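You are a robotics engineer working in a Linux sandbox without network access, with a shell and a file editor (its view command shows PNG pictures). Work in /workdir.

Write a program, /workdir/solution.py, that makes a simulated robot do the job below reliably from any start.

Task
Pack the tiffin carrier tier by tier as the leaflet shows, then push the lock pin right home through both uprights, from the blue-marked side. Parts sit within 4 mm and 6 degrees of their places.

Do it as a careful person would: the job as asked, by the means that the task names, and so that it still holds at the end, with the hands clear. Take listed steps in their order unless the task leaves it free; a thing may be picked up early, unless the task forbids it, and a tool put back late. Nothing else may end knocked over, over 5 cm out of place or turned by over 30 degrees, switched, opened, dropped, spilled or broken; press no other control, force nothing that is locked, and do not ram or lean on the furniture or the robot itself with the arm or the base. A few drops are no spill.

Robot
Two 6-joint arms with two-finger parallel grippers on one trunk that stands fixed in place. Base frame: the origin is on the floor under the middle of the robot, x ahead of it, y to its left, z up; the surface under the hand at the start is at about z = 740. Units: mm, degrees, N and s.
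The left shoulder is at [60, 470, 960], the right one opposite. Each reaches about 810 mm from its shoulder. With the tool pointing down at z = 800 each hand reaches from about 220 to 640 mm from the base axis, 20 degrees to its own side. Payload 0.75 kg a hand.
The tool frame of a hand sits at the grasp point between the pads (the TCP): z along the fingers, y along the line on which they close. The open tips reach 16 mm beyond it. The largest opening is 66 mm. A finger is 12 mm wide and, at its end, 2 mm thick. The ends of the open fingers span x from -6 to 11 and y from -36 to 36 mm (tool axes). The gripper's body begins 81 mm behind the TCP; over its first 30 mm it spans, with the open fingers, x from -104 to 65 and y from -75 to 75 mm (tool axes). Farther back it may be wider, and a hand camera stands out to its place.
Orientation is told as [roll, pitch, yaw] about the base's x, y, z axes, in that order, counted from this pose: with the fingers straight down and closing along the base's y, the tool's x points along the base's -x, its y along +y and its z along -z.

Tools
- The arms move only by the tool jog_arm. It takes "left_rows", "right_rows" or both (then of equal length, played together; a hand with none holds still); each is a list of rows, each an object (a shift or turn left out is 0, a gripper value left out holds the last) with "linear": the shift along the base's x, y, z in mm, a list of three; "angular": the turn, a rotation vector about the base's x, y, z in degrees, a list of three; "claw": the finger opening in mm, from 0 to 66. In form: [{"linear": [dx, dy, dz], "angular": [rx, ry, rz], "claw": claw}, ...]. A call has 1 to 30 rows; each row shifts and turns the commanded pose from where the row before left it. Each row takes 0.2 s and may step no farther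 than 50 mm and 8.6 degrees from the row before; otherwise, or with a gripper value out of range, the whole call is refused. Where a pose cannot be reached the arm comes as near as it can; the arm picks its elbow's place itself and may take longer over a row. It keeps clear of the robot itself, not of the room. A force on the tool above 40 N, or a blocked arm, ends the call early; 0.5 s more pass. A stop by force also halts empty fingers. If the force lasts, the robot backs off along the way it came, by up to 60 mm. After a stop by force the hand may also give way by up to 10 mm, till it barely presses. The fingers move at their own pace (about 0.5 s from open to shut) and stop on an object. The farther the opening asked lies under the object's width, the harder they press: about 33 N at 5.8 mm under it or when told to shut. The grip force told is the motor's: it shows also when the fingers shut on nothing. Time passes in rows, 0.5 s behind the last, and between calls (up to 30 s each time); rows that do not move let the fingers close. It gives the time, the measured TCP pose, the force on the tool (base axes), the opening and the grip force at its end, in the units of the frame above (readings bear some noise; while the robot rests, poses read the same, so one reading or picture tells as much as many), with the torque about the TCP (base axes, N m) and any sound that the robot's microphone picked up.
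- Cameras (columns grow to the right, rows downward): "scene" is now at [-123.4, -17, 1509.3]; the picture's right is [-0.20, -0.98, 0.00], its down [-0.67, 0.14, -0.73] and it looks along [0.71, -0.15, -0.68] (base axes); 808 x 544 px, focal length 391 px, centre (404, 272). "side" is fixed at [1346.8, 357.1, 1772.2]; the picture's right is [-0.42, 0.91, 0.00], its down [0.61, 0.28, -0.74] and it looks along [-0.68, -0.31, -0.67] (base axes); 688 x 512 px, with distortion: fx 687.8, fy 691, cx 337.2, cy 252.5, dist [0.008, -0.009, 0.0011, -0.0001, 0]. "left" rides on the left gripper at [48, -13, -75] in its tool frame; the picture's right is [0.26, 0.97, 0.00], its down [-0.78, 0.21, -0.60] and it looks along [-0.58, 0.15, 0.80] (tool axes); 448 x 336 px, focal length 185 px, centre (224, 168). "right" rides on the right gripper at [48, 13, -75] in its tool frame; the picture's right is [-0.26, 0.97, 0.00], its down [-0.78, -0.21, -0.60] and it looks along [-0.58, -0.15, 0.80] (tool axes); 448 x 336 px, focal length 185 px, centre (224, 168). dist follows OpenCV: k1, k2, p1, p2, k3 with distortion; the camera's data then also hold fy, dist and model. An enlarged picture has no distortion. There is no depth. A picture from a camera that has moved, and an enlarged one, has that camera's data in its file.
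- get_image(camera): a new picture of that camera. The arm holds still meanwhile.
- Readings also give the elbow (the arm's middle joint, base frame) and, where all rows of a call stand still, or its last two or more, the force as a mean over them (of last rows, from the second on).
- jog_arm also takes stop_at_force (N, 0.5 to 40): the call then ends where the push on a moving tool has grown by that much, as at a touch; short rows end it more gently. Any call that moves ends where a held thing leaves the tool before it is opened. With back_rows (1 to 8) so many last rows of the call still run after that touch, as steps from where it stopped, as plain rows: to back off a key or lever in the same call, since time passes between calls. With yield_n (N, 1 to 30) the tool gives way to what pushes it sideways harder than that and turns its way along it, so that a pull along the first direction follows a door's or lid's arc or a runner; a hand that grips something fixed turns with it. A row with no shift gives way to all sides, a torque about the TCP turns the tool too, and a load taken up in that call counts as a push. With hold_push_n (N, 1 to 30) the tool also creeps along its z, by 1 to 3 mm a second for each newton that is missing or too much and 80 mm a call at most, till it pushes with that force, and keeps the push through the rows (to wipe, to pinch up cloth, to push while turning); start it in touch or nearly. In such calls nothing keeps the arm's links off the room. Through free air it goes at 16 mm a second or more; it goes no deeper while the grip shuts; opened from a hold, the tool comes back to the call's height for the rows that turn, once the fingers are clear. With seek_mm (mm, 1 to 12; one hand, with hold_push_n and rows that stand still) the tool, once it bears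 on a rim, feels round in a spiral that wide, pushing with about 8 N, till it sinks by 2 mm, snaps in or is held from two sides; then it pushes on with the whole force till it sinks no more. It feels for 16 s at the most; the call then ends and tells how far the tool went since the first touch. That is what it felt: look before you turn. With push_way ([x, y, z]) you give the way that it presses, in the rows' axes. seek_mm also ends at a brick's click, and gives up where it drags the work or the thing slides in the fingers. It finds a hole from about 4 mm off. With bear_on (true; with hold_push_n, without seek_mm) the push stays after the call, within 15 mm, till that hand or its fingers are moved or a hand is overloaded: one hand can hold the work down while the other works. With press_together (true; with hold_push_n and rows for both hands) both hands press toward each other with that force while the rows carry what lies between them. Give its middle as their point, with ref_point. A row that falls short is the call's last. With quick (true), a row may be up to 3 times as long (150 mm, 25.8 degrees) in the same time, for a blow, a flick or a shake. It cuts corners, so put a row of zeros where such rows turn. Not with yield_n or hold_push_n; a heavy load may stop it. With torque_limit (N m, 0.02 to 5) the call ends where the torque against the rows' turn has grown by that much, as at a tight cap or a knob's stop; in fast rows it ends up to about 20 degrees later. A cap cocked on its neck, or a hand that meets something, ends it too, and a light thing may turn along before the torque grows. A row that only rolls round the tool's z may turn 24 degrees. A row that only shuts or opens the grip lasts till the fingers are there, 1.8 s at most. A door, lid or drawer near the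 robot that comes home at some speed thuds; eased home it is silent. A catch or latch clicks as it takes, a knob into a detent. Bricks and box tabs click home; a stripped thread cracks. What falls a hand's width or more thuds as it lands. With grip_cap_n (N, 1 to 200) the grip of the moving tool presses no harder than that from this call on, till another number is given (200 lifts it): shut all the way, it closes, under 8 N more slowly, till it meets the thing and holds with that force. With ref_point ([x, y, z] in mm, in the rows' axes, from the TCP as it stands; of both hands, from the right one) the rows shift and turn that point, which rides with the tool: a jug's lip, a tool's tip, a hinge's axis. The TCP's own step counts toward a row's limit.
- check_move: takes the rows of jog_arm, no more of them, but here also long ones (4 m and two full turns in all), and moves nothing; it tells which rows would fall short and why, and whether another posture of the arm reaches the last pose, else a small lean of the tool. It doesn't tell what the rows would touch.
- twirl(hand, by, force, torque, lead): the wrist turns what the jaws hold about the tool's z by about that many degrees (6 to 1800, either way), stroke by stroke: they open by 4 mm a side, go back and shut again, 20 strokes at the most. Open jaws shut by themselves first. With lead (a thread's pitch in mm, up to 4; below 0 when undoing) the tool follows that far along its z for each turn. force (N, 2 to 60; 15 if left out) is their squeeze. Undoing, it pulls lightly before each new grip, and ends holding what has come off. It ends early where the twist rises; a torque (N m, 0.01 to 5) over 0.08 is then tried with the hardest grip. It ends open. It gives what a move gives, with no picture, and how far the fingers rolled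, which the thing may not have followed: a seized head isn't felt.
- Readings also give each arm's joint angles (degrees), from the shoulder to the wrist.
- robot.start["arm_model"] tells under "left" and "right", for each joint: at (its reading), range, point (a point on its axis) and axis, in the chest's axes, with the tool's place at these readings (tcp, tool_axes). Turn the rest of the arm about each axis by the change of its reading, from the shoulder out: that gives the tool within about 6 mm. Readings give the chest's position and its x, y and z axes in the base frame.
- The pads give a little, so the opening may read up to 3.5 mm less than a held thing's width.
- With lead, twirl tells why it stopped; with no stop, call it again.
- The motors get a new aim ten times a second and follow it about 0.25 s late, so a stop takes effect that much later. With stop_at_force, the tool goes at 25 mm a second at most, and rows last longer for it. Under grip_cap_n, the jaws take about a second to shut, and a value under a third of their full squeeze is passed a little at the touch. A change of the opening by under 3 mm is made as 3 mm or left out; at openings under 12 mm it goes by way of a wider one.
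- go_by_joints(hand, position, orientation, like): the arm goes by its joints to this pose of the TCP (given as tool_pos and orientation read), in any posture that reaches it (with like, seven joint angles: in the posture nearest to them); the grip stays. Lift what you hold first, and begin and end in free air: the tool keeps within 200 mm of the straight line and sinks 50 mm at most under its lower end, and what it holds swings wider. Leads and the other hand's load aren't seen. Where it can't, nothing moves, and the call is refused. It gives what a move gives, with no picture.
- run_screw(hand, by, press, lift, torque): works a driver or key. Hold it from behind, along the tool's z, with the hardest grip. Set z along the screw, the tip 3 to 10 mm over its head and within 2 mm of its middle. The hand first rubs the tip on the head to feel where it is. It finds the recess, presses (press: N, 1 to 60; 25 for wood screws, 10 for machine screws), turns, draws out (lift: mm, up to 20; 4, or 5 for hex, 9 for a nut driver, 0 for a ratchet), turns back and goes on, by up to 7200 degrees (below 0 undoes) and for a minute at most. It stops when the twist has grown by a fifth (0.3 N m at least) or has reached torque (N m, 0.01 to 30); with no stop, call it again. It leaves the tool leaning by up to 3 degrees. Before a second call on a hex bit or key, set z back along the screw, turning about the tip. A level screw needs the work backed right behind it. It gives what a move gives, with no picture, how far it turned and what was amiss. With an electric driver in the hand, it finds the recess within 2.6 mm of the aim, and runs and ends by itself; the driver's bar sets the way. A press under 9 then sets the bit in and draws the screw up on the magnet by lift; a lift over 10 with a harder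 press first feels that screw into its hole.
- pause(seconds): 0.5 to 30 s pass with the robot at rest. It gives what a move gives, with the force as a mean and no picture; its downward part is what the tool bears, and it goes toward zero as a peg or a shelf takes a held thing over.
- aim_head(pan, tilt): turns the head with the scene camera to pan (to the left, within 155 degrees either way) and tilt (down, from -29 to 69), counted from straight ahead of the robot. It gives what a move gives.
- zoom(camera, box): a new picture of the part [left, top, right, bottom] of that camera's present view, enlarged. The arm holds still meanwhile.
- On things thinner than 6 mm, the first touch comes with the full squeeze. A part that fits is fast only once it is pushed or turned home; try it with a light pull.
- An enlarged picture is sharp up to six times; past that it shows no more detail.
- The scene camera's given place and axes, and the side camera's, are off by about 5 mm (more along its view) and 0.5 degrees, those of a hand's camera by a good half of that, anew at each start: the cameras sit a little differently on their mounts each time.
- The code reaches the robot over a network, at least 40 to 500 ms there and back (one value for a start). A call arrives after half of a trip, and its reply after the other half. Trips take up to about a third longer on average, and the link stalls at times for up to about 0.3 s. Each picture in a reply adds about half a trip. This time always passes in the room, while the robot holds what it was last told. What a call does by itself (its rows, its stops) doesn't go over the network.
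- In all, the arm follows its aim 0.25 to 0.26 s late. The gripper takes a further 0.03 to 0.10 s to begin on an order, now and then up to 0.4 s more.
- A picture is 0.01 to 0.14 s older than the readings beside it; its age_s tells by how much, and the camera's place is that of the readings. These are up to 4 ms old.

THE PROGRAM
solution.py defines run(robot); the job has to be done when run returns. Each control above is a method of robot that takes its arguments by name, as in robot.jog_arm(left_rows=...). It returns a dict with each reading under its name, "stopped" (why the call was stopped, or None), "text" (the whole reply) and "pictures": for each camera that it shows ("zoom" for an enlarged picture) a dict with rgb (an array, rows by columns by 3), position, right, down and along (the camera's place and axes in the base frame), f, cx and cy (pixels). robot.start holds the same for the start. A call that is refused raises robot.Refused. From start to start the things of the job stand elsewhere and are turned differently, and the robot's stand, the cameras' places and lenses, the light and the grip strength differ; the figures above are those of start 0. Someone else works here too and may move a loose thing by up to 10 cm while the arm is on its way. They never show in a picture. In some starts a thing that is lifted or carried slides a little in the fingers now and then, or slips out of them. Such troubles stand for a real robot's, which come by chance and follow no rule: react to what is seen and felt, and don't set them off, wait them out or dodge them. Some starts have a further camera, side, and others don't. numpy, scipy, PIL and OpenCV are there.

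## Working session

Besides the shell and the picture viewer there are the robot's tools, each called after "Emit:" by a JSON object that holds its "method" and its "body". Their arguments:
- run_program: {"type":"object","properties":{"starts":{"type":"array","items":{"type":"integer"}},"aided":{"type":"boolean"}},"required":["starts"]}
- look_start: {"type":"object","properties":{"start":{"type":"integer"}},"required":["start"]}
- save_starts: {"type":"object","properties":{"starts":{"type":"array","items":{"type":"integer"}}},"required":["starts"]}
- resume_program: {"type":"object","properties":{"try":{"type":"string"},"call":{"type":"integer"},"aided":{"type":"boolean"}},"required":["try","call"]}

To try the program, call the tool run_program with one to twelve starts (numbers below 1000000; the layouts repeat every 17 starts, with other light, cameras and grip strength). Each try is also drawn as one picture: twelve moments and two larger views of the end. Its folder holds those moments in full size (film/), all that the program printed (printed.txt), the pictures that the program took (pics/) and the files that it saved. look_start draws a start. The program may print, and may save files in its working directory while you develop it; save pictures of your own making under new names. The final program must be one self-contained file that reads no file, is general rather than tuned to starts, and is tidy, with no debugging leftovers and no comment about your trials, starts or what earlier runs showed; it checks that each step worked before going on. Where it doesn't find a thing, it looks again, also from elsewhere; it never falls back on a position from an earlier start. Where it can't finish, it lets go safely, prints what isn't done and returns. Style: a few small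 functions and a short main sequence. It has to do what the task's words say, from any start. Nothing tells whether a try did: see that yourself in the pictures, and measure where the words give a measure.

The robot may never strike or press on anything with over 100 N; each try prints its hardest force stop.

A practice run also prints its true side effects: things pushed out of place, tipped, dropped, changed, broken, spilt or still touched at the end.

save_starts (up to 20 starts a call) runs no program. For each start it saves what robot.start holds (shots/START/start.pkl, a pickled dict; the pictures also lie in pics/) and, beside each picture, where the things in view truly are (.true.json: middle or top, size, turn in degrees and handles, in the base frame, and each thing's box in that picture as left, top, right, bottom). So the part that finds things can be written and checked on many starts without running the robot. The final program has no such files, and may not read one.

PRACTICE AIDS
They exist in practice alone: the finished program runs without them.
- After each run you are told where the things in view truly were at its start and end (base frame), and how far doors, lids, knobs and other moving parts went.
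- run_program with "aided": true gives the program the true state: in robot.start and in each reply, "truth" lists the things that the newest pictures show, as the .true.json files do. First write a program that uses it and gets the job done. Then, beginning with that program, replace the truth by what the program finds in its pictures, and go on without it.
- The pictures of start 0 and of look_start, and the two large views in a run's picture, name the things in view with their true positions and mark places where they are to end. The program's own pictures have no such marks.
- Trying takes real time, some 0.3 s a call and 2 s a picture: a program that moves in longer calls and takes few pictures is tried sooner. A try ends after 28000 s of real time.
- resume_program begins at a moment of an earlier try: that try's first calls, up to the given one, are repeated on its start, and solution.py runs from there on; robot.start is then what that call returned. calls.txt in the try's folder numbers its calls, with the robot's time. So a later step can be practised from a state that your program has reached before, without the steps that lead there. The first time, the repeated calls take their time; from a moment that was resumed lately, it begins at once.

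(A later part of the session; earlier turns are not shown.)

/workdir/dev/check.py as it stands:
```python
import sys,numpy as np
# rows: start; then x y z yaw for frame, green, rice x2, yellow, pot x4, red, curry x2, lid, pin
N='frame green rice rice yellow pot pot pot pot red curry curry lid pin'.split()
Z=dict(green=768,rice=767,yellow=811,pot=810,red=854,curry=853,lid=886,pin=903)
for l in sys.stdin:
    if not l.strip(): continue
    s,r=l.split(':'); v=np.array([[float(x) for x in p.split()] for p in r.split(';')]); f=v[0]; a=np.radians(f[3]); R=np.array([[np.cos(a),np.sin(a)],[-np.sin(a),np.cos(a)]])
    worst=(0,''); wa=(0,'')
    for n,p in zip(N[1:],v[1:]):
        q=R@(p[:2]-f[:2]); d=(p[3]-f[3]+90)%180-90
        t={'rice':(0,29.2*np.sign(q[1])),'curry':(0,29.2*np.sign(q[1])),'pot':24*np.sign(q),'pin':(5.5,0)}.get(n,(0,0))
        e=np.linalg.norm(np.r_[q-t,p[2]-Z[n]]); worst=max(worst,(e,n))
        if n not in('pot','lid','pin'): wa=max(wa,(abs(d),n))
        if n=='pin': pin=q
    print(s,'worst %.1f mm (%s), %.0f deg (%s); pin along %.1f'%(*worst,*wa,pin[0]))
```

```bash
cd /workdir && python3 dev/check.py <<'E'
300:334 -7 829 -119;335 -7 768 -119;309 7 767 62;359 -20 767 -119;334 -7 811 -119;301 -16 810 76;366 2 810 -91;325 27 810 -45;343 -40 810 174;334 -7 854 -119;308 7 853 61;359 -21 853 -119;334 -8 886 -123;331 -12 903 -150
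301:350 48 829 -104;351 49 768 -104;322 56 767 76;379 41 767 -104;351 48 811 76;369 20 810 -29;334 77 810 0;380 66 810 -120;323 30 810 179;351 49 854 -104;323 56 853 76;381 41 853 -104;350 48 886 -153;349 42 903 -133
302:329 -28 829 -99;329 -28 768 -100;358 -33 767 -100;301 -23 767 80;329 -28 811 -100;347 -55 810 -170;356 -8 810 -70;309 0 810 -100;301 -48 810 27;330 -28 854 -100;300 -23 853 81;357 -33 853 -99;329 -28 886 -129;329 -34 903 -132
303:358 -8 829 -105;359 -8 768 -105;386 -15 767 -105;329 0 767 76;358 -8 811 -104;329 -26 810 -165;388 9 810 -89;340 22 810 -14;375 -38 810 111;358 -9 854 -105;387 -15 853 -105;329 0 853 75;358 -9 886 -126;356 -14 903 -132
304:307 2 829 -105;306 2 768 -105;336 -6 767 -105;279 10 767 74;306 3 811 75;323 -27 810 -119;335 19 810 -88;289 32 810 -30;277 -15 810 148;307 2 854 -105;336 -7 853 -105;278 9 853 75;308 2 886 -87;306 -4 903 164
305:309 -66 829 -91;308 -65 768 -90;338 -66 767 -90;279 -67 767 90;309 -66 811 -91;333 -42 810 32;333 -89 810 129;285 -41 810 132;285 -90 810 -57;310 -65 854 -90;339 -65 853 -90;279 -66 853 90;309 -66 886 -109;310 -72 903 -153
306:353 -44 829 -90;353 -44 768 -90;382 -46 767 -90;325 -42 767 89;353 -43 811 -90;329 -20 810 107;378 -18 810 129;377 -68 810 -150;328 -68 810 91;353 -44 854 -90;323 -45 853 90;382 -44 853 -90;353 -45 886 -172;354 -50 903 -124
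307:404 -39 829 -90;405 -39 768 -90;435 -38 767 -89;377 -39 767 90;405 -39 811 -89;430 -15 810 -109;380 -15 810 1;429 -62 810 -178;382 -63 810 57;405 -39 854 -90;434 -40 853 -90;377 -39 853 90;405 -39 886 -117;406 -44 903 -179
308:357 -30 829 -120;357 -31 768 -120;332 -15 767 60;382 -45 767 -120;357 -31 811 -120;365 -64 810 179;389 -21 810 -74;349 2 810 4;324 -39 810 -98;357 -31 854 60;332 -16 853 60;383 -44 853 -120;358 -31 886 -120;353 -35 903 -154
309:360 -55 829 -90;360 -55 768 90;390 -55 767 -90;331 -55 767 90;361 -55 811 -90;385 -78 810 -155;337 -31 810 -15;385 -31 810 27;337 -78 810 -42;362 -55 854 -90;391 -54 853 -89;331 -55 853 90;361 -55 886 -117;361 -60 903 -146
310:302 44 829 -105;302 43 768 -105;330 37 767 -105;272 51 767 75;301 43 811 -104;318 13 810 -117;331 61 810 -135;284 73 810 112;272 26 810 117;301 43 854 -104;331 36 853 -104;272 51 853 76;301 43 886 -119;301 39 903 -139
319:324 -18 829 -105;325 -18 768 -105;352 -25 767 -105;297 -9 767 75;325 -17 811 -105;295 -34 810 -86;307 13 810 -16;356 -1 810 -166;341 -47 810 -157;326 -18 854 -105;297 -9 853 76;353 -25 853 -105;326 -17 886 -135;324 -23 903 -132
E
```

```text
300 worst 1.4 mm (pot), 1 deg (rice); pin along 5.8
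301 worst 2.7 mm (curry), 0 deg (yellow); pin along 6.1
302 worst 2.0 mm (pot), 1 deg (yellow); pin along 5.9
303 worst 1.2 mm (pot), 1 deg (yellow); pin along 6.3
304 worst 1.6 mm (curry), 1 deg (rice); pin along 6.1
305 worst 1.7 mm (rice), 1 deg (rice); pin along 6.0
306 worst 2.3 mm (rice), 1 deg (rice); pin along 6.0
307 worst 2.2 mm (rice), 1 deg (yellow); pin along 5.0
308 worst 1.4 mm (pot), 0 deg (yellow); pin along 6.3
309 worst 2.1 mm (curry), 1 deg (curry); pin along 5.0
310 worst 1.9 mm (rice), 1 deg (yellow); pin along 5.1
319 worst 2.6 mm (pot), 1 deg (curry); pin along 4.8
```

```bash
cd /workdir && sed -n 1,120p solution.py
```

```text
"""Pack the tiffin carrier tier by tier and lock it with its pin.

Parts are found by colour and measured by fitting their edges in the pictures.
One Kalman filter holds their poses together with the errors of the arms and
cameras, so every close look also corrects the reach. Units: mm and degrees.
"""
from collections import Counter, namedtuple
from functools import cached_property, lru_cache
from itertools import product

import cv2
import numpy as np
from numpy.lib.stride_tricks import sliding_window_view
from numpy.linalg import inv, norm, solve
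from scipy.spatial import ConvexHull
from scipy.spatial.transform import Rotation

TABLE, TRUNK_X, FALLEN_LEAN = 740.0, 60.0, 55.0
DOWN = np.diag([-1.0, 1.0, -1.0, 1.0])


class Trouble(Exception):
    """A step did not work out, but may after a new look."""


class Stuck(Exception):
    """The job cannot be finished."""


# ---------------------------------------------------------------------- poses

def poses(twists):
    """4x4 poses from rows of a shift and a rotation vector."""
    twists = np.asarray(twists, float)
    out = np.zeros(twists.shape[:-1] + (4, 4))
    spin = Rotation.from_rotvec(np.radians(twists[..., 3:]).reshape(-1, 3))
    out[..., :3, :3] = spin.as_matrix().reshape(out[..., :3, :3].shape)
    out[..., :3, 3] = twists[..., :3]
    out[..., 3, 3] = 1
    return out


def pose(x=0, y=0, z=0, rx=0, ry=0, rz=0):
    out = np.eye(4)
    out[:3, :3] = cv2.Rodrigues(np.radians([float(rx), float(ry), float(rz)]))[0]
    out[:3, 3] = x, y, z
    return out


def twist(start, end):
    """The shift and rotation vector from one pose to another, in the axes of the first."""
    step = inv(start) @ end
    return np.r_[step[:3, 3], np.degrees(Rotation.from_matrix(step[:3, :3]).as_rotvec())]


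def apply(frames, points):
    return points @ np.swapaxes(frames[..., :3, :3], -1, -2) + frames[..., None, :3, 3]


def position(frames):
    return frames[..., :3, 3]


def apart(frames, other):
    """The level distance between poses."""
    return norm(frames[..., :2, 3] - other[:2, 3], axis=-1)


def heading(frames):
    return np.degrees(np.arctan2(frames[..., 1, 0], frames[..., 0, 0]))


def lean(frame):
    return np.degrees(np.arccos(np.clip(frame[2, 2], -1, 1)))


def level(frame, z):
    """The pose set upright at that height."""
    return pose(*position(frame)[:2], z, rz=heading(frame))


def slid_to(frame, eye, z):
    """The pose moved along the line of sight from that eye, to that height."""
    ray = position(frame) - position(eye)
    return pose(*ray * (z - frame[2, 3]) / ray[2]) @ frame


def between(start, end, step):
    """Poses on the straight way, about step mm apart, without the start."""
    way = twist(start, end)
    count = int(max(norm(way[:3]) / step, 3 * norm(way[3:]) / step)) + 1
    return start @ poses(np.linspace(0, 1, count + 1)[1:, None] * way)


def circle(radius, z, count):
    angle = np.arange(count) * 2 * np.pi / count
    return np.c_[radius * np.cos(angle), radius * np.sin(angle), np.full(count, z)]


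# --------------------------------------------------------------------- shapes

class Shape:
    """Edge samples and painted points to look for in pictures, and convex blocks that hide things and take up room."""

    def __init__(self, rod_axis=(0, 0, 0)):
        self.samples, self.paint, self.blocks, self.rod_axis = [], np.zeros((0, 3)), [], rod_axis

    def line(self, start, end, count, radius=0):
        """A straight edge or, with a radius, the two outlines of a cylinder about it."""
        way = np.subtract(end, start)
        for share, side in product((np.arange(count) + 0.5) / count, {radius, -radius}):
            self.samples.append(np.r_[start + share * way, way / norm(way), side])

    def ring(self, radius, z, count, bead=0):
        """A round edge or, with a bead, the outer outline of a tube of that radius along it."""
        self.samples += [(x, y, z, -y / radius, x / radius, 0, bead) for x, y, _ in circle(radius, z, count)]

    def cuboid(self, xs, ys, zs):
        self.blocks.append(list(product(xs, ys, zs)))
```

Emit:
{"method": "run_program", "body": {"starts": [311,312,313,314,315,316,317,318,320,321,322,323]}}

```text
start 311: the program ran to its end; ended at 1637 s after 856 calls; force stops 0; side effects: none; picture: runs/056_start311/film.png
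truly, at the start (base frame, mm): tiffin frame middle [457.0, 74.0, 829.0], turned -19.0 degrees; green tier middle [360.0, 295.0, 773.0], turned 42.0 degrees; rice box middle [623.0, 106.0, 757.0], turned -74.0 degrees; rice box middle [689.0, -343.0, 757.0], turned 141.0 degrees; yellow tier middle [368.0, 440.0, 773.0], turned -48.0 degrees; chutney pot middle [316.0, -75.0, 757.0], turned -37.0 degrees; chutney pot middle [435.0, -169.0, 766.0], turned -88.0 degrees; chutney pot middle [437.0, -240.0, 766.0], turned -88.0 degrees; chutney pot middle [490.0, -448.0, 757.0], turned 171.0 degrees; red tier middle [514.0, 432.0, 773.0], turned 42.0 degrees; curry box middle [512.0, -133.0, 766.0], turned -89.0 degrees; curry box middle [528.0, -327.0, 766.0], turned 66.0 degrees; tiffin lid middle [506.0, 286.0, 762.0], turned -93.0 degrees; lock pin middle [372.0, -208.0, 761.0], turned 94.0 degrees; pot board middle [484.0, -203.0, 750.0], turned -88.0 degrees; tier board middle [437.0, 363.0, 744.0], turned -93.0 degrees
truly, at the end (base frame, mm): tiffin frame middle [348.0, -8.0, 829.0], turned -105.0 degrees; green tier middle [349.0, -8.0, 768.0], turned -105.0 degrees; rice box middle [376.0, -15.0, 767.0], turned -105.0 degrees; rice box middle [321.0, -1.0, 767.0], turned 74.0 degrees; yellow tier middle [348.0, -7.0, 811.0], turned -104.0 degrees; chutney pot middle [365.0, -37.0, 810.0], turned -36.0 degrees; chutney pot middle [319.0, -25.0, 810.0], turned -101.0 degrees; chutney pot middle [379.0, 10.0, 810.0], turned -73.0 degrees; chutney pot middle [330.0, 22.0, 810.0], turned -96.0 degrees; red tier middle [349.0, -7.0, 854.0], turned -105.0 degrees; curry box middle [377.0, -16.0, 853.0], turned -105.0 degrees; curry box middle [320.0, 0.0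, 853.0], turned 76.0 degrees; tiffin lid middle [350.0, -8.0, 886.0], turned -138.0 degrees; lock pin middle [346.0, -13.0, 903.0], turned -132.0 degrees
Looking again: the rice box is not under the hand
Looking again: the chutney pot is not seated
The carrier is packed and locked.

start 312: the program ran to its end; ended at 1279 s after 732 calls; force stops 0; side effects: none; picture: runs/056_start312/film.png
truly, at the start (base frame, mm): tiffin frame middle [512.0, 30.0, 829.0], turned 62.0 degrees; green tier middle [347.0, 286.0, 773.0], turned 42.0 degrees; rice box middle [534.0, -151.0, 766.0], turned -90.0 degrees; rice box middle [636.0, -326.0, 757.0], turned 0.0 degrees; yellow tier middle [355.0, 431.0, 773.0], turned -48.0 degrees; chutney pot middle [346.0, -71.0, 762.0], turned 166.0 degrees; chutney pot middle [377.0, -184.0, 766.0], turned -90.0 degrees; chutney pot middle [377.0, -256.0, 766.0], turned -90.0 degrees; chutney pot middle [403.0, -426.0, 757.0], turned 97.0 degrees; red tier middle [501.0, 423.0, 773.0], turned 42.0 degrees; curry box middle [454.0, -151.0, 766.0], turned -90.0 degrees; curry box middle [508.0, -393.0, 763.0], turned 84.0 degrees; tiffin lid middle [542.0, 215.0, 762.0], turned -107.0 degrees; lock pin middle [313.0, -222.0, 761.0], turned 93.0 degrees; pot board middle [425.0, -220.0, 750.0], turned -90.0 degrees; tier board middle [424.0, 354.0, 744.0], turned -93.0 degrees
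truly, at the end (base frame, mm): tiffin frame middle [300.0, 43.0, 829.0], turned -90.0 degrees; green tier middle [300.0, 44.0, 768.0], turned -89.0 degrees; rice box middle [271.0, 43.0, 767.0], turned 90.0 degrees; rice box middle [330.0, 44.0, 767.0], turned -89.0 degrees; yellow tier middle [301.0, 44.0, 811.0], turned -89.0 degrees; chutney pot middle [277.0, 18.0, 810.0], turned 77.0 degrees; chutney pot middle [275.0, 70.0, 810.0], turned -14.0 degrees; chutney pot middle [325.0, 68.0, 810.0], turned -56.0 degrees; chutney pot middle [325.0, 20.0, 810.0], turned -10.0 degrees; red tier middle [300.0, 43.0, 854.0], turned -89.0 degrees; curry box middle [331.0, 43.0, 853.0], turned -89.0 degrees; curry box middle [272.0, 42.0, 853.0], turned 91.0 degrees; tiffin lid middle [300.0, 43.0, 886.0], turned -137.0 degrees; lock pin middle [301.0, 38.0, 903.0], turned -119.0 degrees
Looking again: the rice box is not under the hand
Looking again: the chutney pot is not under the hand
The carrier is packed and locked.

start 313: the program ran to its end; ended at 1219 s after 721 calls; force stops 0; side effects: none; picture: runs/056_start313/film.png
truly, at the start (base frame, mm): tiffin frame middle [547.0, -54.0, 829.0], turned 81.0 degrees; green tier middle [402.0, 187.0, 773.0], turned 45.0 degrees; rice box middle [632.0, -288.0, 764.0], turned -4.0 degrees; rice box middle [597.0, -379.0, 766.0], turned -25.0 degrees; yellow tier middle [402.0, 333.0, 773.0], turned -45.0 degrees; chutney pot middle [602.0, -176.0, 764.0], turned -120.0 degrees; chutney pot middle [427.0, -284.0, 766.0], turned -90.0 degrees; chutney pot middle [471.0, -351.0, 766.0], turned -155.0 degrees; chutney pot middle [377.0, -503.0, 757.0], turned 81.0 degrees; red tier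 middle [548.0, 333.0, 773.0], turned 45.0 degrees; curry box middle [504.0, -251.0, 766.0], turned -90.0 degrees; curry box middle [493.0, -502.0, 762.0], turned -87.0 degrees; tiffin lid middle [548.0, 187.0, 762.0], turned -90.0 degrees; lock pin middle [363.0, -322.0, 761.0], turned 87.0 degrees; pot board middle [475.0, -320.0, 750.0], turned -90.0 degrees; tier board middle [475.0, 260.0, 744.0], turned -90.0 degrees
truly, at the end (base frame, mm): tiffin frame middle [350.0, -73.0, 829.0], turned -119.0 degrees; green tier middle [350.0, -72.0, 768.0], turned -119.0 degrees; rice box middle [376.0, -87.0, 767.0], turned -120.0 degrees; rice box middle [325.0, -58.0, 767.0], turned 61.0 degrees; yellow tier middle [350.0, -73.0, 811.0], turned -119.0 degrees; chutney pot middle [318.0, -82.0, 810.0], turned 44.0 degrees; chutney pot middle [385.0, -64.0, 810.0], turned -89.0 degrees; chutney pot middle [341.0, -40.0, 810.0], turned -94.0 degrees; chutney pot middle [358.0, -106.0, 810.0], turned -53.0 degrees; red tier middle [351.0, -73.0, 854.0], turned -119.0 degrees; curry box middle [325.0, -58.0, 853.0], turned 61.0 degrees; curry box middle [377.0, -88.0, 853.0], turned -120.0 degrees; tiffin lid middle [352.0, -73.0, 886.0], turned -119.0 degrees; lock pin middle [348.0, -78.0, 903.0], turned -151.0 degrees
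The carrier is packed and locked.

start 314: the program ran to its end; ended at 1283 s after 751 calls; force stops 0; side effects: none; picture: runs/056_start314/film.png
truly, at the start (base frame, mm): tiffin frame middle [552.0, 31.0, 829.0], turned 98.0 degrees; green tier middle [393.0, 276.0, 773.0], turned 47.0 degrees; rice box middle [379.0, 33.0, 757.0], turned 50.0 degrees; rice box middle [608.0, -312.0, 766.0], turned -56.0 degrees; yellow tier middle [387.0, 422.0, 773.0], turned -43.0 degrees; chutney pot middle [298.0, -249.0, 757.0], turned -2.0 degrees; chutney pot middle [427.0, -184.0, 766.0], turned -90.0 degrees; chutney pot middle [465.0, -261.0, 766.0], turned -62.0 degrees; chutney pot middle [421.0, -418.0, 757.0], turned 4.0 degrees; red tier middle [533.0, 429.0, 773.0], turned 47.0 degrees; curry box middle [504.0, -151.0, 766.0], turned -90.0 degrees; curry box middle [532.0, -424.0, 757.0], turned 167.0 degrees; tiffin lid middle [539.0, 282.0, 762.0], turned -88.0 degrees; lock pin middle [363.0, -222.0, 761.0], turned 91.0 degrees; pot board middle [475.0, -220.0, 750.0], turned -90.0 degrees; tier board middle [463.0, 353.0, 744.0], turned -88.0 degrees
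truly, at the end (base frame, mm): tiffin frame middle [361.0, -3.0, 829.0], turned -120.0 degrees; green tier middle [362.0, -3.0, 768.0], turned -119.0 degrees; rice box middle [337.0, 11.0, 767.0], turned 61.0 degrees; rice box middle [387.0, -17.0, 767.0], turned -120.0 degrees; yellow tier middle [362.0, -3.0, 811.0], turned -119.0 degrees; chutney pot middle [329.0, -12.0, 810.0], turned -151.0 degrees; chutney pot middle [395.0, 7.0, 810.0], turned -91.0 degrees; chutney pot middle [372.0, -36.0, 810.0], turned -167.0 degrees; chutney pot middle [353.0, 30.0, 810.0], turned 94.0 degrees; red tier middle [362.0, -2.0, 854.0], turned -119.0 degrees; curry box middle [336.0, 13.0, 853.0], turned 60.0 degrees; curry box middle [387.0, -17.0, 853.0], turned -119.0 degrees; tiffin lid middle [362.0, -3.0, 886.0], turned -132.0 degrees; lock pin middle [357.0, -8.0, 903.0], turned -98.0 degrees
Looking again: the frame is not under the hand
Looking again: the lock pin cannot be lined up
The carrier is packed and locked.

start 315: the program ran to its end; ended at 1072 s after 603 calls; force stops 0; side effects: none; picture: runs/056_start315/film.png
truly, at the start (base frame, mm): tiffin frame middle [453.0, -14.0, 829.0], turned 13.0 degrees; green tier middle [351.0, 189.0, 773.0], turned 43.0 degrees; rice box middle [563.0, -181.0, 766.0], turned 141.0 degrees; rice box middle [537.0, -369.0, 766.0], turned -87.0 degrees; yellow tier middle [355.0, 335.0, 773.0], turned -47.0 degrees; chutney pot middle [697.0, -396.0, 757.0], turned 24.0 degrees; chutney pot middle [375.0, -272.0, 766.0], turned -87.0 degrees; chutney pot middle [378.0, -344.0, 766.0], turned -87.0 degrees; chutney pot middle [378.0, -205.0, 766.0], turned 65.0 degrees; red tier middle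 [501.0, 331.0, 773.0], turned 43.0 degrees; curry box middle [450.0, -235.0, 766.0], turned -87.0 degrees; curry box middle [330.0, -503.0, 757.0], turned -175.0 degrees; tiffin lid middle [497.0, 184.0, 762.0], turned -92.0 degrees; lock pin middle [312.0, -313.0, 761.0], turned 95.0 degrees; tier board middle [426.0, 260.0, 744.0], turned -92.0 degrees; pot board middle [424.0, -305.0, 750.0], turned -87.0 degrees
truly, at the end (base frame, mm): tiffin frame middle [309.0, -55.0, 829.0], turned -90.0 degrees; green tier middle [309.0, -55.0, 768.0], turned -90.0 degrees; rice box middle [280.0, -54.0, 767.0], turned 90.0 degrees; rice box middle [337.0, -54.0, 767.0], turned -90.0 degrees; yellow tier middle [309.0, -56.0, 811.0], turned -90.0 degrees; chutney pot middle [285.0, -79.0, 810.0], turned -96.0 degrees; chutney pot middle [334.0, -31.0, 810.0], turned -56.0 degrees; chutney pot middle [333.0, -78.0, 810.0], turned -147.0 degrees; chutney pot middle [285.0, -32.0, 810.0], turned 157.0 degrees; red tier middle [310.0, -55.0, 854.0], turned -90.0 degrees; curry box middle [339.0, -55.0, 853.0], turned -89.0 degrees; curry box middle [280.0, -55.0, 853.0], turned 90.0 degrees; tiffin lid middle [309.0, -55.0, 886.0], turned -121.0 degrees; lock pin middle [308.0, -61.0, 903.0], turned -29.0 degrees
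The carrier is packed and locked.

start 316: the program ran to its end; ended at 1319 s after 787 calls; force stops 0; side effects: none; picture: runs/056_start316/film.png
truly, at the start (base frame, mm): tiffin frame middle [560.0, -58.0, 829.0], turned 146.0 degrees; green tier middle [376.0, 165.0, 773.0], turned 169.0 degrees; rice box middle [370.0, -151.0, 757.0], turned 177.0 degrees; rice box middle [645.0, -438.0, 762.0], turned -51.0 degrees; yellow tier middle [349.0, 342.0, 773.0], turned 89.0 degrees; chutney pot middle [363.0, 8.0, 757.0], turned -20.0 degrees; chutney pot middle [417.0, -306.0, 766.0], turned 178.0 degrees; chutney pot middle [495.0, -369.0, 766.0], turned 1.0 degrees; chutney pot middle [344.0, -498.0, 757.0], turned 127.0 degrees; red tier middle [554.0, 330.0, 773.0], turned 40.0 degrees; curry box middle [504.0, -251.0, 766.0], turned -90.0 degrees; curry box middle [512.0, -494.0, 762.0], turned 96.0 degrees; tiffin lid middle [540.0, 185.0, 762.0], turned -95.0 degrees; lock pin middle [363.0, -322.0, 761.0], turned 91.0 degrees; pot board middle [475.0, -320.0, 750.0], turned -90.0 degrees; tier board middle [475.0, 265.0, 744.0], turned -95.0 degrees
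truly, at the end (base frame, mm): tiffin frame middle [361.0, -30.0, 829.0], turned -120.0 degrees; green tier middle [361.0, -31.0, 768.0], turned 61.0 degrees; rice box middle [386.0, -44.0, 767.0], turned -119.0 degrees; rice box middle [336.0, -17.0, 767.0], turned 61.0 degrees; yellow tier middle [360.0, -30.0, 811.0], turned 60.0 degrees; chutney pot middle [328.0, -39.0, 810.0], turned -125.0 degrees; chutney pot middle [352.0, 3.0, 810.0], turned -121.0 degrees; chutney pot middle [394.0, -20.0, 810.0], turned 3.0 degrees; chutney pot middle [369.0, -62.0, 810.0], turned -3.0 degrees; red tier middle [361.0, -30.0, 854.0], turned -119.0 degrees; curry box middle [335.0, -15.0, 853.0], turned 61.0 degrees; curry box middle [386.0, -45.0, 853.0], turned -120.0 degrees; tiffin lid middle [361.0, -30.0, 886.0], turned -125.0 degrees; lock pin middle [358.0, -35.0, 903.0], turned -153.0 degrees
Looking again: the right arm was stopped: stopped in row 9 (right hand): the held thing left the tool; the commanded pose is now the measured one
Looking again: the right arm was stopped: stopped in row 5 (right hand): the held thing left the tool; the commanded pose is now the measured one
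The carrier is packed and locked.

start 317: the program ran to its end; ended at 1219 s after 621 calls; force stops 0; side effects: none; picture: runs/056_start317/film.png
truly, at the start (base frame, mm): tiffin frame middle [435.0, 51.0, 829.0], turned 164.0 degrees; green tier middle [351.0, 246.0, 773.0], turned 42.0 degrees; rice box middle [534.0, -201.0, 766.0], turned -90.0 degrees; rice box middle [534.0, -339.0, 766.0], turned -90.0 degrees; yellow tier middle [360.0, 392.0, 773.0], turned -48.0 degrees; chutney pot middle [578.0, -57.0, 757.0], turned -75.0 degrees; chutney pot middle [377.0, -234.0, 766.0], turned -90.0 degrees; chutney pot middle [377.0, -306.0, 766.0], turned -90.0 degrees; chutney pot middle [686.0, -359.0, 757.0], turned -97.0 degrees; red tier middle [506.0, 384.0, 773.0], turned 42.0 degrees; curry box middle [454.0, -201.0, 766.0], turned -90.0 degrees; curry box middle [372.0, -468.0, 757.0], turned 173.0 degrees; tiffin lid middle [497.0, 237.0, 762.0], turned -93.0 degrees; lock pin middle [313.0, -272.0, 761.0], turned 93.0 degrees; pot board middle [425.0, -270.0, 750.0], turned -90.0 degrees; tier board middle [429.0, 315.0, 744.0], turned -93.0 degrees
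truly, at the end (base frame, mm): tiffin frame middle [332.0, -4.0, 829.0], turned -120.0 degrees; green tier middle [331.0, -4.0, 768.0], turned -119.0 degrees; rice box middle [357.0, -18.0, 767.0], turned -119.0 degrees; rice box middle [306.0, 12.0, 767.0], turned 60.0 degrees; yellow tier middle [332.0, -4.0, 811.0], turned -119.0 degrees; chutney pot middle [341.0, -37.0, 810.0], turned 165.0 degrees; chutney pot middle [324.0, 31.0, 810.0], turned -30.0 degrees; chutney pot middle [365.0, 5.0, 810.0], turned -105.0 degrees; chutney pot middle [299.0, -13.0, 810.0], turned 98.0 degrees; red tier middle [332.0, -3.0, 854.0], turned -119.0 degrees; curry box middle [306.0, 11.0, 853.0], turned 61.0 degrees; curry box middle [357.0, -18.0, 853.0], turned -119.0 degrees; tiffin lid middle [333.0, -4.0, 886.0], turned -123.0 degrees; lock pin middle [329.0, -9.0, 903.0], turned -178.0 degrees
The carrier is packed and locked.

start 318: the program ran to its end; ended at 1570 s after 804 calls; force stops 0; side effects: none; picture: runs/056_start318/film.png
truly, at the start (base frame, mm): tiffin frame middle [552.0, 115.0, 829.0], turned 178.0 degrees; green tier middle [388.0, 299.0, 773.0], turned -100.0 degrees; rice box middle [417.0, -23.0, 765.0], turned 93.0 degrees; rice box middle [637.0, -304.0, 763.0], turned -22.0 degrees; yellow tier middle [397.0, 548.0, 773.0], turned -86.0 degrees; chutney pot middle [419.0, 120.0, 757.0], turned -89.0 degrees; chutney pot middle [427.0, -134.0, 766.0], turned -90.0 degrees; chutney pot middle [427.0, -206.0, 766.0], turned -90.0 degrees; chutney pot middle [453.0, -389.0, 757.0], turned 29.0 degrees; red tier middle [589.0, 478.0, 773.0], turned 41.0 degrees; curry box middle [504.0, -101.0, 766.0], turned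 -90.0 degrees; curry box middle [504.0, -239.0, 766.0], turned -90.0 degrees; tiffin lid middle [578.0, 332.0, 762.0], turned -94.0 degrees; lock pin middle [363.0, -172.0, 761.0], turned 95.0 degrees; pot board middle [475.0, -170.0, 750.0], turned -90.0 degrees; tier board middle [511.0, 411.0, 744.0], turned -94.0 degrees
truly, at the end (base frame, mm): tiffin frame middle [354.0, 43.0, 829.0], turned -120.0 degrees; green tier middle [354.0, 44.0, 768.0], turned -120.0 degrees; rice box middle [330.0, 59.0, 767.0], turned 60.0 degrees; rice box middle [379.0, 29.0, 767.0], turned -119.0 degrees; yellow tier middle [354.0, 43.0, 811.0], turned 61.0 degrees; chutney pot middle [362.0, 11.0, 810.0], turned -148.0 degrees; chutney pot middle [387.0, 52.0, 810.0], turned -105.0 degrees; chutney pot middle [321.0, 34.0, 810.0], turned 107.0 degrees; chutney pot middle [344.0, 76.0, 810.0], turned 108.0 degrees; red tier middle [354.0, 43.0, 854.0], turned -120.0 degrees; curry box middle [380.0, 30.0, 853.0], turned -120.0 degrees; curry box middle [330.0, 57.0, 853.0], turned 60.0 degrees; tiffin lid middle [355.0, 43.0, 886.0], turned -109.0 degrees; lock pin middle [352.0, 38.0, 903.0], turned -156.0 degrees
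Looking again: the chutney pot is not seated
The carrier is packed and locked.

start 320: the program ran to its end; ended at 1511 s after 802 calls; force stops 1, the hardest at 46 N; side effects: none; picture: runs/056_start320/film.png
truly, at the start (base frame, mm): tiffin frame middle [540.0, 52.0, 829.0], turned 91.0 degrees; green tier middle [399.0, 305.0, 773.0], turned 39.0 degrees; rice box middle [596.0, -146.0, 766.0], turned -90.0 degrees; rice box middle [597.0, -284.0, 766.0], turned -89.0 degrees; yellow tier middle [415.0, 450.0, 773.0], turned -51.0 degrees; chutney pot middle [328.0, 121.0, 757.0], turned -121.0 degrees; chutney pot middle [439.0, -180.0, 766.0], turned -89.0 degrees; chutney pot middle [439.0, -252.0, 766.0], turned -89.0 degrees; chutney pot middle [685.0, -284.0, 757.0], turned -174.0 degrees; red tier middle [560.0, 434.0, 773.0], turned 39.0 degrees; curry box middle [516.0, -147.0, 766.0], turned -89.0 degrees; curry box middle [392.0, -425.0, 757.0], turned -146.0 degrees; tiffin lid middle [544.0, 289.0, 762.0], turned -96.0 degrees; lock pin middle [375.0, -219.0, 761.0], turned 93.0 degrees; tier board middle [479.0, 370.0, 744.0], turned -96.0 degrees; pot board middle [487.0, -216.0, 750.0], turned -89.0 degrees
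truly, at the end (base frame, mm): tiffin frame middle [348.0, -6.0, 829.0], turned -120.0 degrees; green tier middle [348.0, -7.0, 768.0], turned -120.0 degrees; rice box middle [323.0, 9.0, 767.0], turned 60.0 degrees; rice box middle [373.0, -21.0, 767.0], turned -120.0 degrees; yellow tier middle [347.0, -7.0, 811.0], turned -119.0 degrees; chutney pot middle [357.0, -38.0, 810.0], turned -120.0 degrees; chutney pot middle [340.0, 26.0, 810.0], turned -44.0 degrees; chutney pot middle [381.0, 3.0, 810.0], turned -88.0 degrees; chutney pot middle [314.0, -17.0, 810.0], turned 6.0 degrees; red tier middle [348.0, -7.0, 854.0], turned -119.0 degrees; curry box middle [323.0, 8.0, 853.0], turned 61.0 degrees; curry box middle [375.0, -21.0, 853.0], turned -120.0 degrees; tiffin lid middle [349.0, -7.0, 886.0], turned -141.0 degrees; lock pin middle [345.0, -11.0, 903.0], turned -180.0 degrees
Looking again: the right arm was stopped: stopped in row 1 (right hand): the force on the tool passed its limit at 46 N (the readings are from after the stop); the commanded pose is now the measured one
The carrier is packed and locked.

start 321: the program ran to its end; ended at 1308 s after 676 calls; force stops 0; side effects: none; picture: runs/056_start321/film.png
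truly, at the start (base frame, mm): tiffin frame middle [440.0, 72.0, 829.0], turned 88.0 degrees; green tier middle [333.0, 275.0, 773.0], turned 48.0 degrees; rice box middle [562.0, -82.0, 766.0], turned -173.0 degrees; rice box middle [554.0, -368.0, 765.0], turned 79.0 degrees; yellow tier middle [264.0, 469.0, 773.0], turned -83.0 degrees; chutney pot middle [358.0, -401.0, 757.0], turned 15.0 degrees; chutney pot middle [377.0, -184.0, 766.0], turned -90.0 degrees; chutney pot middle [377.0, -256.0, 766.0], turned -90.0 degrees; chutney pot middle [274.0, -350.0, 763.0], turned 86.0 degrees; red tier middle [470.0, 429.0, 773.0], turned 48.0 degrees; curry box middle [454.0, -151.0, 766.0], turned -90.0 degrees; curry box middle [454.0, -289.0, 766.0], turned -90.0 degrees; tiffin lid middle [479.0, 283.0, 762.0], turned -87.0 degrees; lock pin middle [313.0, -222.0, 761.0], turned 93.0 degrees; pot board middle [425.0, -220.0, 750.0], turned -90.0 degrees; tier board middle [402.0, 352.0, 744.0], turned -87.0 degrees
truly, at the end (base frame, mm): tiffin frame middle [304.0, 2.0, 829.0], turned -105.0 degrees; green tier middle [304.0, 2.0, 768.0], turned -105.0 degrees; rice box middle [332.0, -7.0, 767.0], turned -105.0 degrees; rice box middle [276.0, 8.0, 767.0], turned 75.0 degrees; yellow tier middle [305.0, 2.0, 811.0], turned 75.0 degrees; chutney pot middle [323.0, -27.0, 810.0], turned -120.0 degrees; chutney pot middle [288.0, 32.0, 810.0], turned -29.0 degrees; chutney pot middle [335.0, 19.0, 810.0], turned -74.0 degrees; chutney pot middle [275.0, -15.0, 810.0], turned 132.0 degrees; red tier middle [304.0, 2.0, 854.0], turned -105.0 degrees; curry box middle [276.0, 9.0, 853.0], turned 75.0 degrees; curry box middle [334.0, -5.0, 853.0], turned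 -105.0 degrees; tiffin lid middle [304.0, 1.0, 886.0], turned -72.0 degrees; lock pin middle [303.0, -4.0, 903.0], turned -134.0 degrees
Looking again: the chutney pot is not under the hand
The carrier is packed and locked.

start 322: the program ran to its end; ended at 1178 s after 678 calls; force stops 0; side effects: none; picture: runs/056_start322/film.png
truly, at the start (base frame, mm): tiffin frame middle [475.0, -98.0, 829.0], turned 83.0 degrees; green tier middle [373.0, 143.0, 773.0], turned 41.0 degrees; rice box middle [559.0, -283.0, 766.0], turned -47.0 degrees; rice box middle [494.0, -418.0, 766.0], turned -161.0 degrees; yellow tier middle [382.0, 289.0, 773.0], turned -49.0 degrees; chutney pot middle [350.0, -21.0, 757.0], turned 34.0 degrees; chutney pot middle [366.0, -315.0, 766.0], turned -155.0 degrees; chutney pot middle [389.0, -413.0, 766.0], turned 12.0 degrees; chutney pot middle [720.0, -376.0, 757.0], turned 79.0 degrees; red tier middle [528.0, 279.0, 773.0], turned 41.0 degrees; curry box middle [454.0, -301.0, 766.0], turned -90.0 degrees; curry box middle [609.0, -576.0, 757.0], turned -156.0 degrees; tiffin lid middle [519.0, 133.0, 762.0], turned -94.0 degrees; lock pin middle [313.0, -372.0, 761.0], turned 90.0 degrees; pot board middle [425.0, -370.0, 750.0], turned -90.0 degrees; tier board middle [450.0, 211.0, 744.0], turned -94.0 degrees
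truly, at the end (base frame, mm): tiffin frame middle [310.0, -69.0, 829.0], turned -90.0 degrees; green tier middle [310.0, -69.0, 768.0], turned -90.0 degrees; rice box middle [281.0, -70.0, 767.0], turned 90.0 degrees; rice box middle [339.0, -69.0, 767.0], turned -90.0 degrees; yellow tier middle [310.0, -69.0, 811.0], turned -90.0 degrees; chutney pot middle [333.0, -94.0, 810.0], turned -72.0 degrees; chutney pot middle [335.0, -43.0, 810.0], turned -109.0 degrees; chutney pot middle [286.0, -46.0, 810.0], turned 148.0 degrees; chutney pot middle [286.0, -93.0, 810.0], turned -70.0 degrees; red tier middle [311.0, -69.0, 854.0], turned -90.0 degrees; curry box middle [340.0, -68.0, 853.0], turned -90.0 degrees; curry box middle [281.0, -68.0, 853.0], turned 90.0 degrees; tiffin lid middle [310.0, -70.0, 886.0], turned -108.0 degrees; lock pin middle [309.0, -75.0, 903.0], turned -122.0 degrees
The carrier is packed and locked.

start 323: the program ran to its end; ended at 1249 s after 634 calls; force stops 0; side effects: none; picture: runs/056_start323/film.png
truly, at the start (base frame, mm): tiffin frame middle [528.0, -103.0, 829.0], turned -121.0 degrees; green tier middle [397.0, 118.0, 773.0], turned 47.0 degrees; rice box middle [398.0, -572.0, 757.0], turned -169.0 degrees; rice box middle [584.0, -439.0, 766.0], turned -90.0 degrees; yellow tier middle [392.0, 264.0, 773.0], turned -43.0 degrees; chutney pot middle [352.0, -58.0, 757.0], turned 2.0 degrees; chutney pot middle [429.0, -345.0, 766.0], turned 83.0 degrees; chutney pot middle [427.0, -406.0, 766.0], turned -90.0 degrees; chutney pot middle [354.0, -163.0, 757.0], turned -118.0 degrees; red tier middle [538.0, 269.0, 773.0], turned 47.0 degrees; curry box middle [548.0, -328.0, 766.0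], turned 169.0 degrees; curry box middle [504.0, -439.0, 766.0], turned -90.0 degrees; tiffin lid middle [609.0, 77.0, 762.0], turned -172.0 degrees; lock pin middle [363.0, -372.0, 761.0], turned 93.0 degrees; pot board middle [475.0, -370.0, 750.0], turned -90.0 degrees; tier board middle [468.0, 194.0, 744.0], turned -88.0 degrees
truly, at the end (base frame, mm): tiffin frame middle [354.0, -33.0, 829.0], turned -120.0 degrees; green tier middle [355.0, -33.0, 768.0], turned 60.0 degrees; rice box middle [379.0, -47.0, 767.0], turned -120.0 degrees; rice box middle [329.0, -17.0, 767.0], turned 60.0 degrees; yellow tier middle [356.0, -33.0, 811.0], turned -120.0 degrees; chutney pot middle [388.0, -23.0, 810.0], turned -56.0 degrees; chutney pot middle [346.0, 0.0, 810.0], turned 159.0 degrees; chutney pot middle [322.0, -43.0, 810.0], turned 120.0 degrees; chutney pot middle [364.0, -66.0, 810.0], turned 108.0 degrees; red tier middle [355.0, -33.0, 854.0], turned 60.0 degrees; curry box middle [330.0, -19.0, 853.0], turned 61.0 degrees; curry box middle [381.0, -47.0, 853.0], turned -120.0 degrees; tiffin lid middle [355.0, -32.0, 886.0], turned 159.0 degrees; lock pin middle [352.0, -38.0, 903.0], turned -151.0 degrees
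The carrier is packed and locked.
```

```bash
cd /workdir && python3 dev/check.py <<'E'
311:348 -8 829 -105;349 -8 768 -105;376 -15 767 -105;321 -1 767 74;348 -7 811 -104;365 -37 810 -36;319 -25 810 -101;379 10 810 -73;330 22 810 -96;349 -7 854 -105;377 -16 853 -105;320 0 853 76;350 -8 886 -138;346 -13 903 -132
312:300 43 829 -90;300 44 768 -89;271 43 767 90;330 44 767 -89;301 44 811 -89;277 18 810 77;275 70 810 -14;325 68 810 -56;325 20 810 -10;300 43 854 -89;331 43 853 -89;272 42 853 91;300 43 886 -137;301 38 903 -119
313:350 -73 829 -119;350 -72 768 -119;376 -87 767 -120;325 -58 767 61;350 -73 811 -119;318 -82 810 44;385 -64 810 -89;341 -40 810 -94;358 -106 810 -53;351 -73 854 -119;325 -58 853 61;377 -88 853 -120;352 -73 886 -119;348 -78 903 -151
314:361 -3 829 -120;362 -3 768 -119;337 11 767 61;387 -17 767 -120;362 -3 811 -119;329 -12 810 -151;395 7 810 -91;372 -36 810 -167;353 30 810 94;362 -2 854 -119;336 13 853 60;387 -17 853 -119;362 -3 886 -132;357 -8 903 -98
315:309 -55 829 -90;309 -55 768 -90;280 -54 767 90;337 -54 767 -90;309 -56 811 -90;285 -79 810 -96;334 -31 810 -56;333 -78 810 -147;285 -32 810 157;310 -55 854 -90;339 -55 853 -89;280 -55 853 90;309 -55 886 -121;308 -61 903 -29
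316:361 -30 829 -120;361 -31 768 61;386 -44 767 -119;336 -17 767 61;360 -30 811 60;328 -39 810 -125;352 3 810 -121;394 -20 810 3;369 -62 810 -3;361 -30 854 -119;335 -15 853 61;386 -45 853 -120;361 -30 886 -125;358 -35 903 -153
317:332 -4 829 -120;331 -4 768 -119;357 -18 767 -119;306 12 767 60;332 -4 811 -119;341 -37 810 165;324 31 810 -30;365 5 810 -105;299 -13 810 98;332 -3 854 -119;306 11 853 61;357 -18 853 -119;333 -4 886 -123;329 -9 903 -178
318:354 43 829 -120;354 44 768 -120;330 59 767 60;379 29 767 -119;354 43 811 61;362 11 810 -148;387 52 810 -105;321 34 810 107;344 76 810 108;354 43 854 -120;380 30 853 -120;330 57 853 60;355 43 886 -109;352 38 903 -156
320:348 -6 829 -120;348 -7 768 -120;323 9 767 60;373 -21 767 -120;347 -7 811 -119;357 -38 810 -120;340 26 810 -44;381 3 810 -88;314 -17 810 6;348 -7 854 -119;323 8 853 61;375 -21 853 -120;349 -7 886 -141;345 -11 903 -180
321:304 2 829 -105;304 2 768 -105;332 -7 767 -105;276 8 767 75;305 2 811 75;323 -27 810 -120;288 32 810 -29;335 19 810 -74;275 -15 810 132;304 2 854 -105;276 9 853 75;334 -5 853 -105;304 1 886 -72;303 -4 903 -134
322:310 -69 829 -90;310 -69 768 -90;281 -70 767 90;339 -69 767 -90;310 -69 811 -90;333 -94 810 -72;335 -43 810 -109;286 -46 810 148;286 -93 810 -70;311 -69 854 -90;340 -68 853 -90;281 -68 853 90;310 -70 886 -108;309 -75 903 -122
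323:354 -33 829 -120;355 -33 768 60;379 -47 767 -120;329 -17 767 60;356 -33 811 -120;388 -23 810 -56;346 0 810 159;322 -43 810 120;364 -66 810 108;355 -33 854 60;330 -19 853 61;381 -47 853 -120;355 -32 886 159;352 -38 903 -151
E
cat runs/056_start320/calls.txt | grep -n -i "force\|stop" | head -10; grep -c . runs/056_start320/calls.txt
```

```text
311 worst 2.0 mm (lid), 1 deg (yellow); pin along 5.3
312 worst 3.2 mm (pot), 1 deg (yellow); pin along 5.0
313 worst 2.4 mm (pot), 1 deg (rice); pin along 5.3
314 worst 2.2 mm (pot), 1 deg (yellow); pin along 6.3
315 worst 1.6 mm (rice), 1 deg (curry); pin along 6.0
316 worst 1.6 mm (rice), 1 deg (rice); pin along 5.8
317 worst 2.4 mm (pot), 1 deg (yellow); pin along 5.8
318 worst 1.9 mm (rice), 1 deg (yellow); pin along 5.3
320 worst 2.5 mm (pot), 1 deg (yellow); pin along 5.8
321 worst 2.1 mm (pot), 0 deg (yellow); pin along 6.1
322 worst 2.2 mm (pot), 0 deg (yellow); pin along 6.0
323 worst 2.0 mm (yellow), 1 deg (curry); pin along 5.3
802
```

View /workdir/runs/056_start320/film.png

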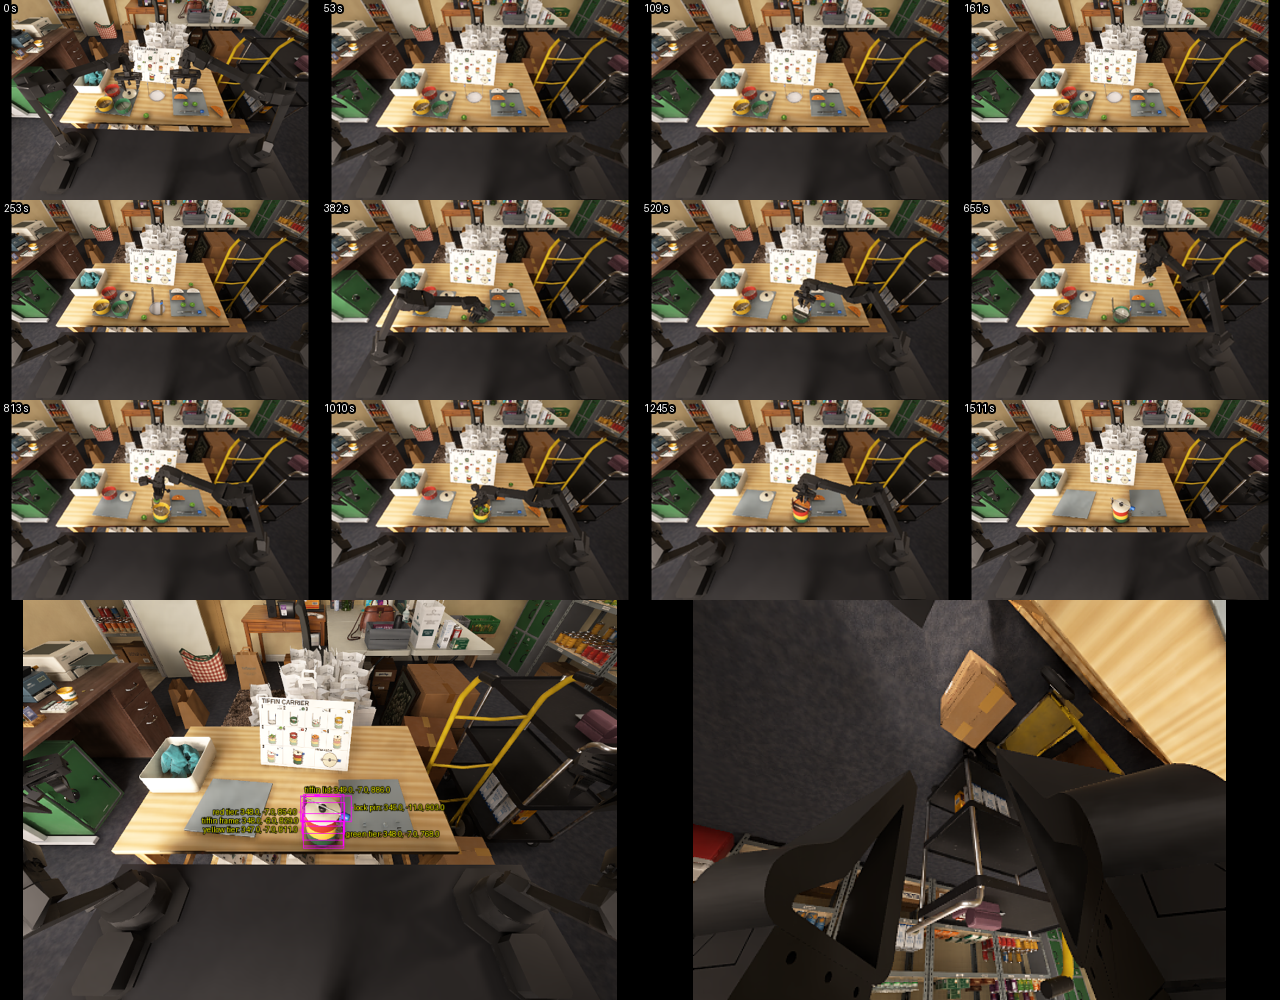

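```bash
cd /workdir && head -3 runs/056_start320/calls.txt | cut -c1-300; cat runs/056_start320/printed.txt | cut -c1-300; ls runs/056_start320 ; ls runs/056_start320/pics | wc -l; sed -n 1,30p dev/montage.py; awk '{print $3}' runs/056_start320/calls.txt | sort | uniq -c
```

```text
1 0.2 s get_image
2 0.6 s get_image
3 1.9 s aim_head
Looking again: the right arm was stopped: stopped in row 1 (right hand): the force on the tool passed its limit at 46 N (the readings are from after the stop); the commanded pose is now the measured one
The carrier is packed and locked.
calls.txt
film
film.png
pics
printed.txt
solution.py
804
import sys,glob,json
from PIL import Image, ImageDraw
run,a,b=sys.argv[1],int(sys.argv[2]),int(sys.argv[3]); w=int(sys.argv[4]) if len(sys.argv)>4 else 240
fs=sorted(glob.glob('runs/%s/pics/*.png'%run),key=lambda f:int(f.split('/')[-1].split('_')[0]))
fs=[f for f in fs if a<=int(f.split('/')[-1].split('_')[0])<=b]
n=1440//w; h=w*5//6
W=Image.new('RGB',(n*w,(len(fs)+n-1)//n*h))
for i,f in enumerate(fs):
    im=Image.open(f).convert('RGB'); im.thumbnail((w,h)); ImageDraw.Draw(im).text((2,2),f.split('/')[-1][:-4],fill=(255,0,255)); W.paste(im,(i%n*w,i//n*h))
W.save('/tmp/m.png'); print(len(fs))
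    802 s
```

```bash
cd /workdir && awk '{print $4}' runs/056_start320/calls.txt | sort | uniq -c; awk 'NF>4' runs/056_start320/calls.txt | head -20 | cut -c1-250; grep -n "def pack\|^def \|^class " solution.py | sed -n 95,200p
```

```text
      1 aim_head
     10 get_image
    402 jog_arm
      1 pause
    388 zoom
1679:def line_up(cell, arm, part, seat, distance, tolerance):
1702:def seated(part, seat, sideways, along):
1709:def bedded(part, seat):
1714:def go_home(cell, arm, part, seat):
1729:def let_go(cell, arm, part):
1743:def set_down(cell, arm, part, seat, blind=False):
1755:def bring_in(cell, arm, part, seat):
1769:def put_in(cell, arm, part, seat):
1783:def unload(cell, part):
1799:def regroup(cell):
1810:def lookouts(cell, arm):
1818:def orient(cell, arm):
1828:def search_for(cell, kind):
1842:def step(cell, kind):
1864:def pack(cell, kind):
1880:def stand_clear(cell):
1891:def report(cell):
1901:def run(robot):
```

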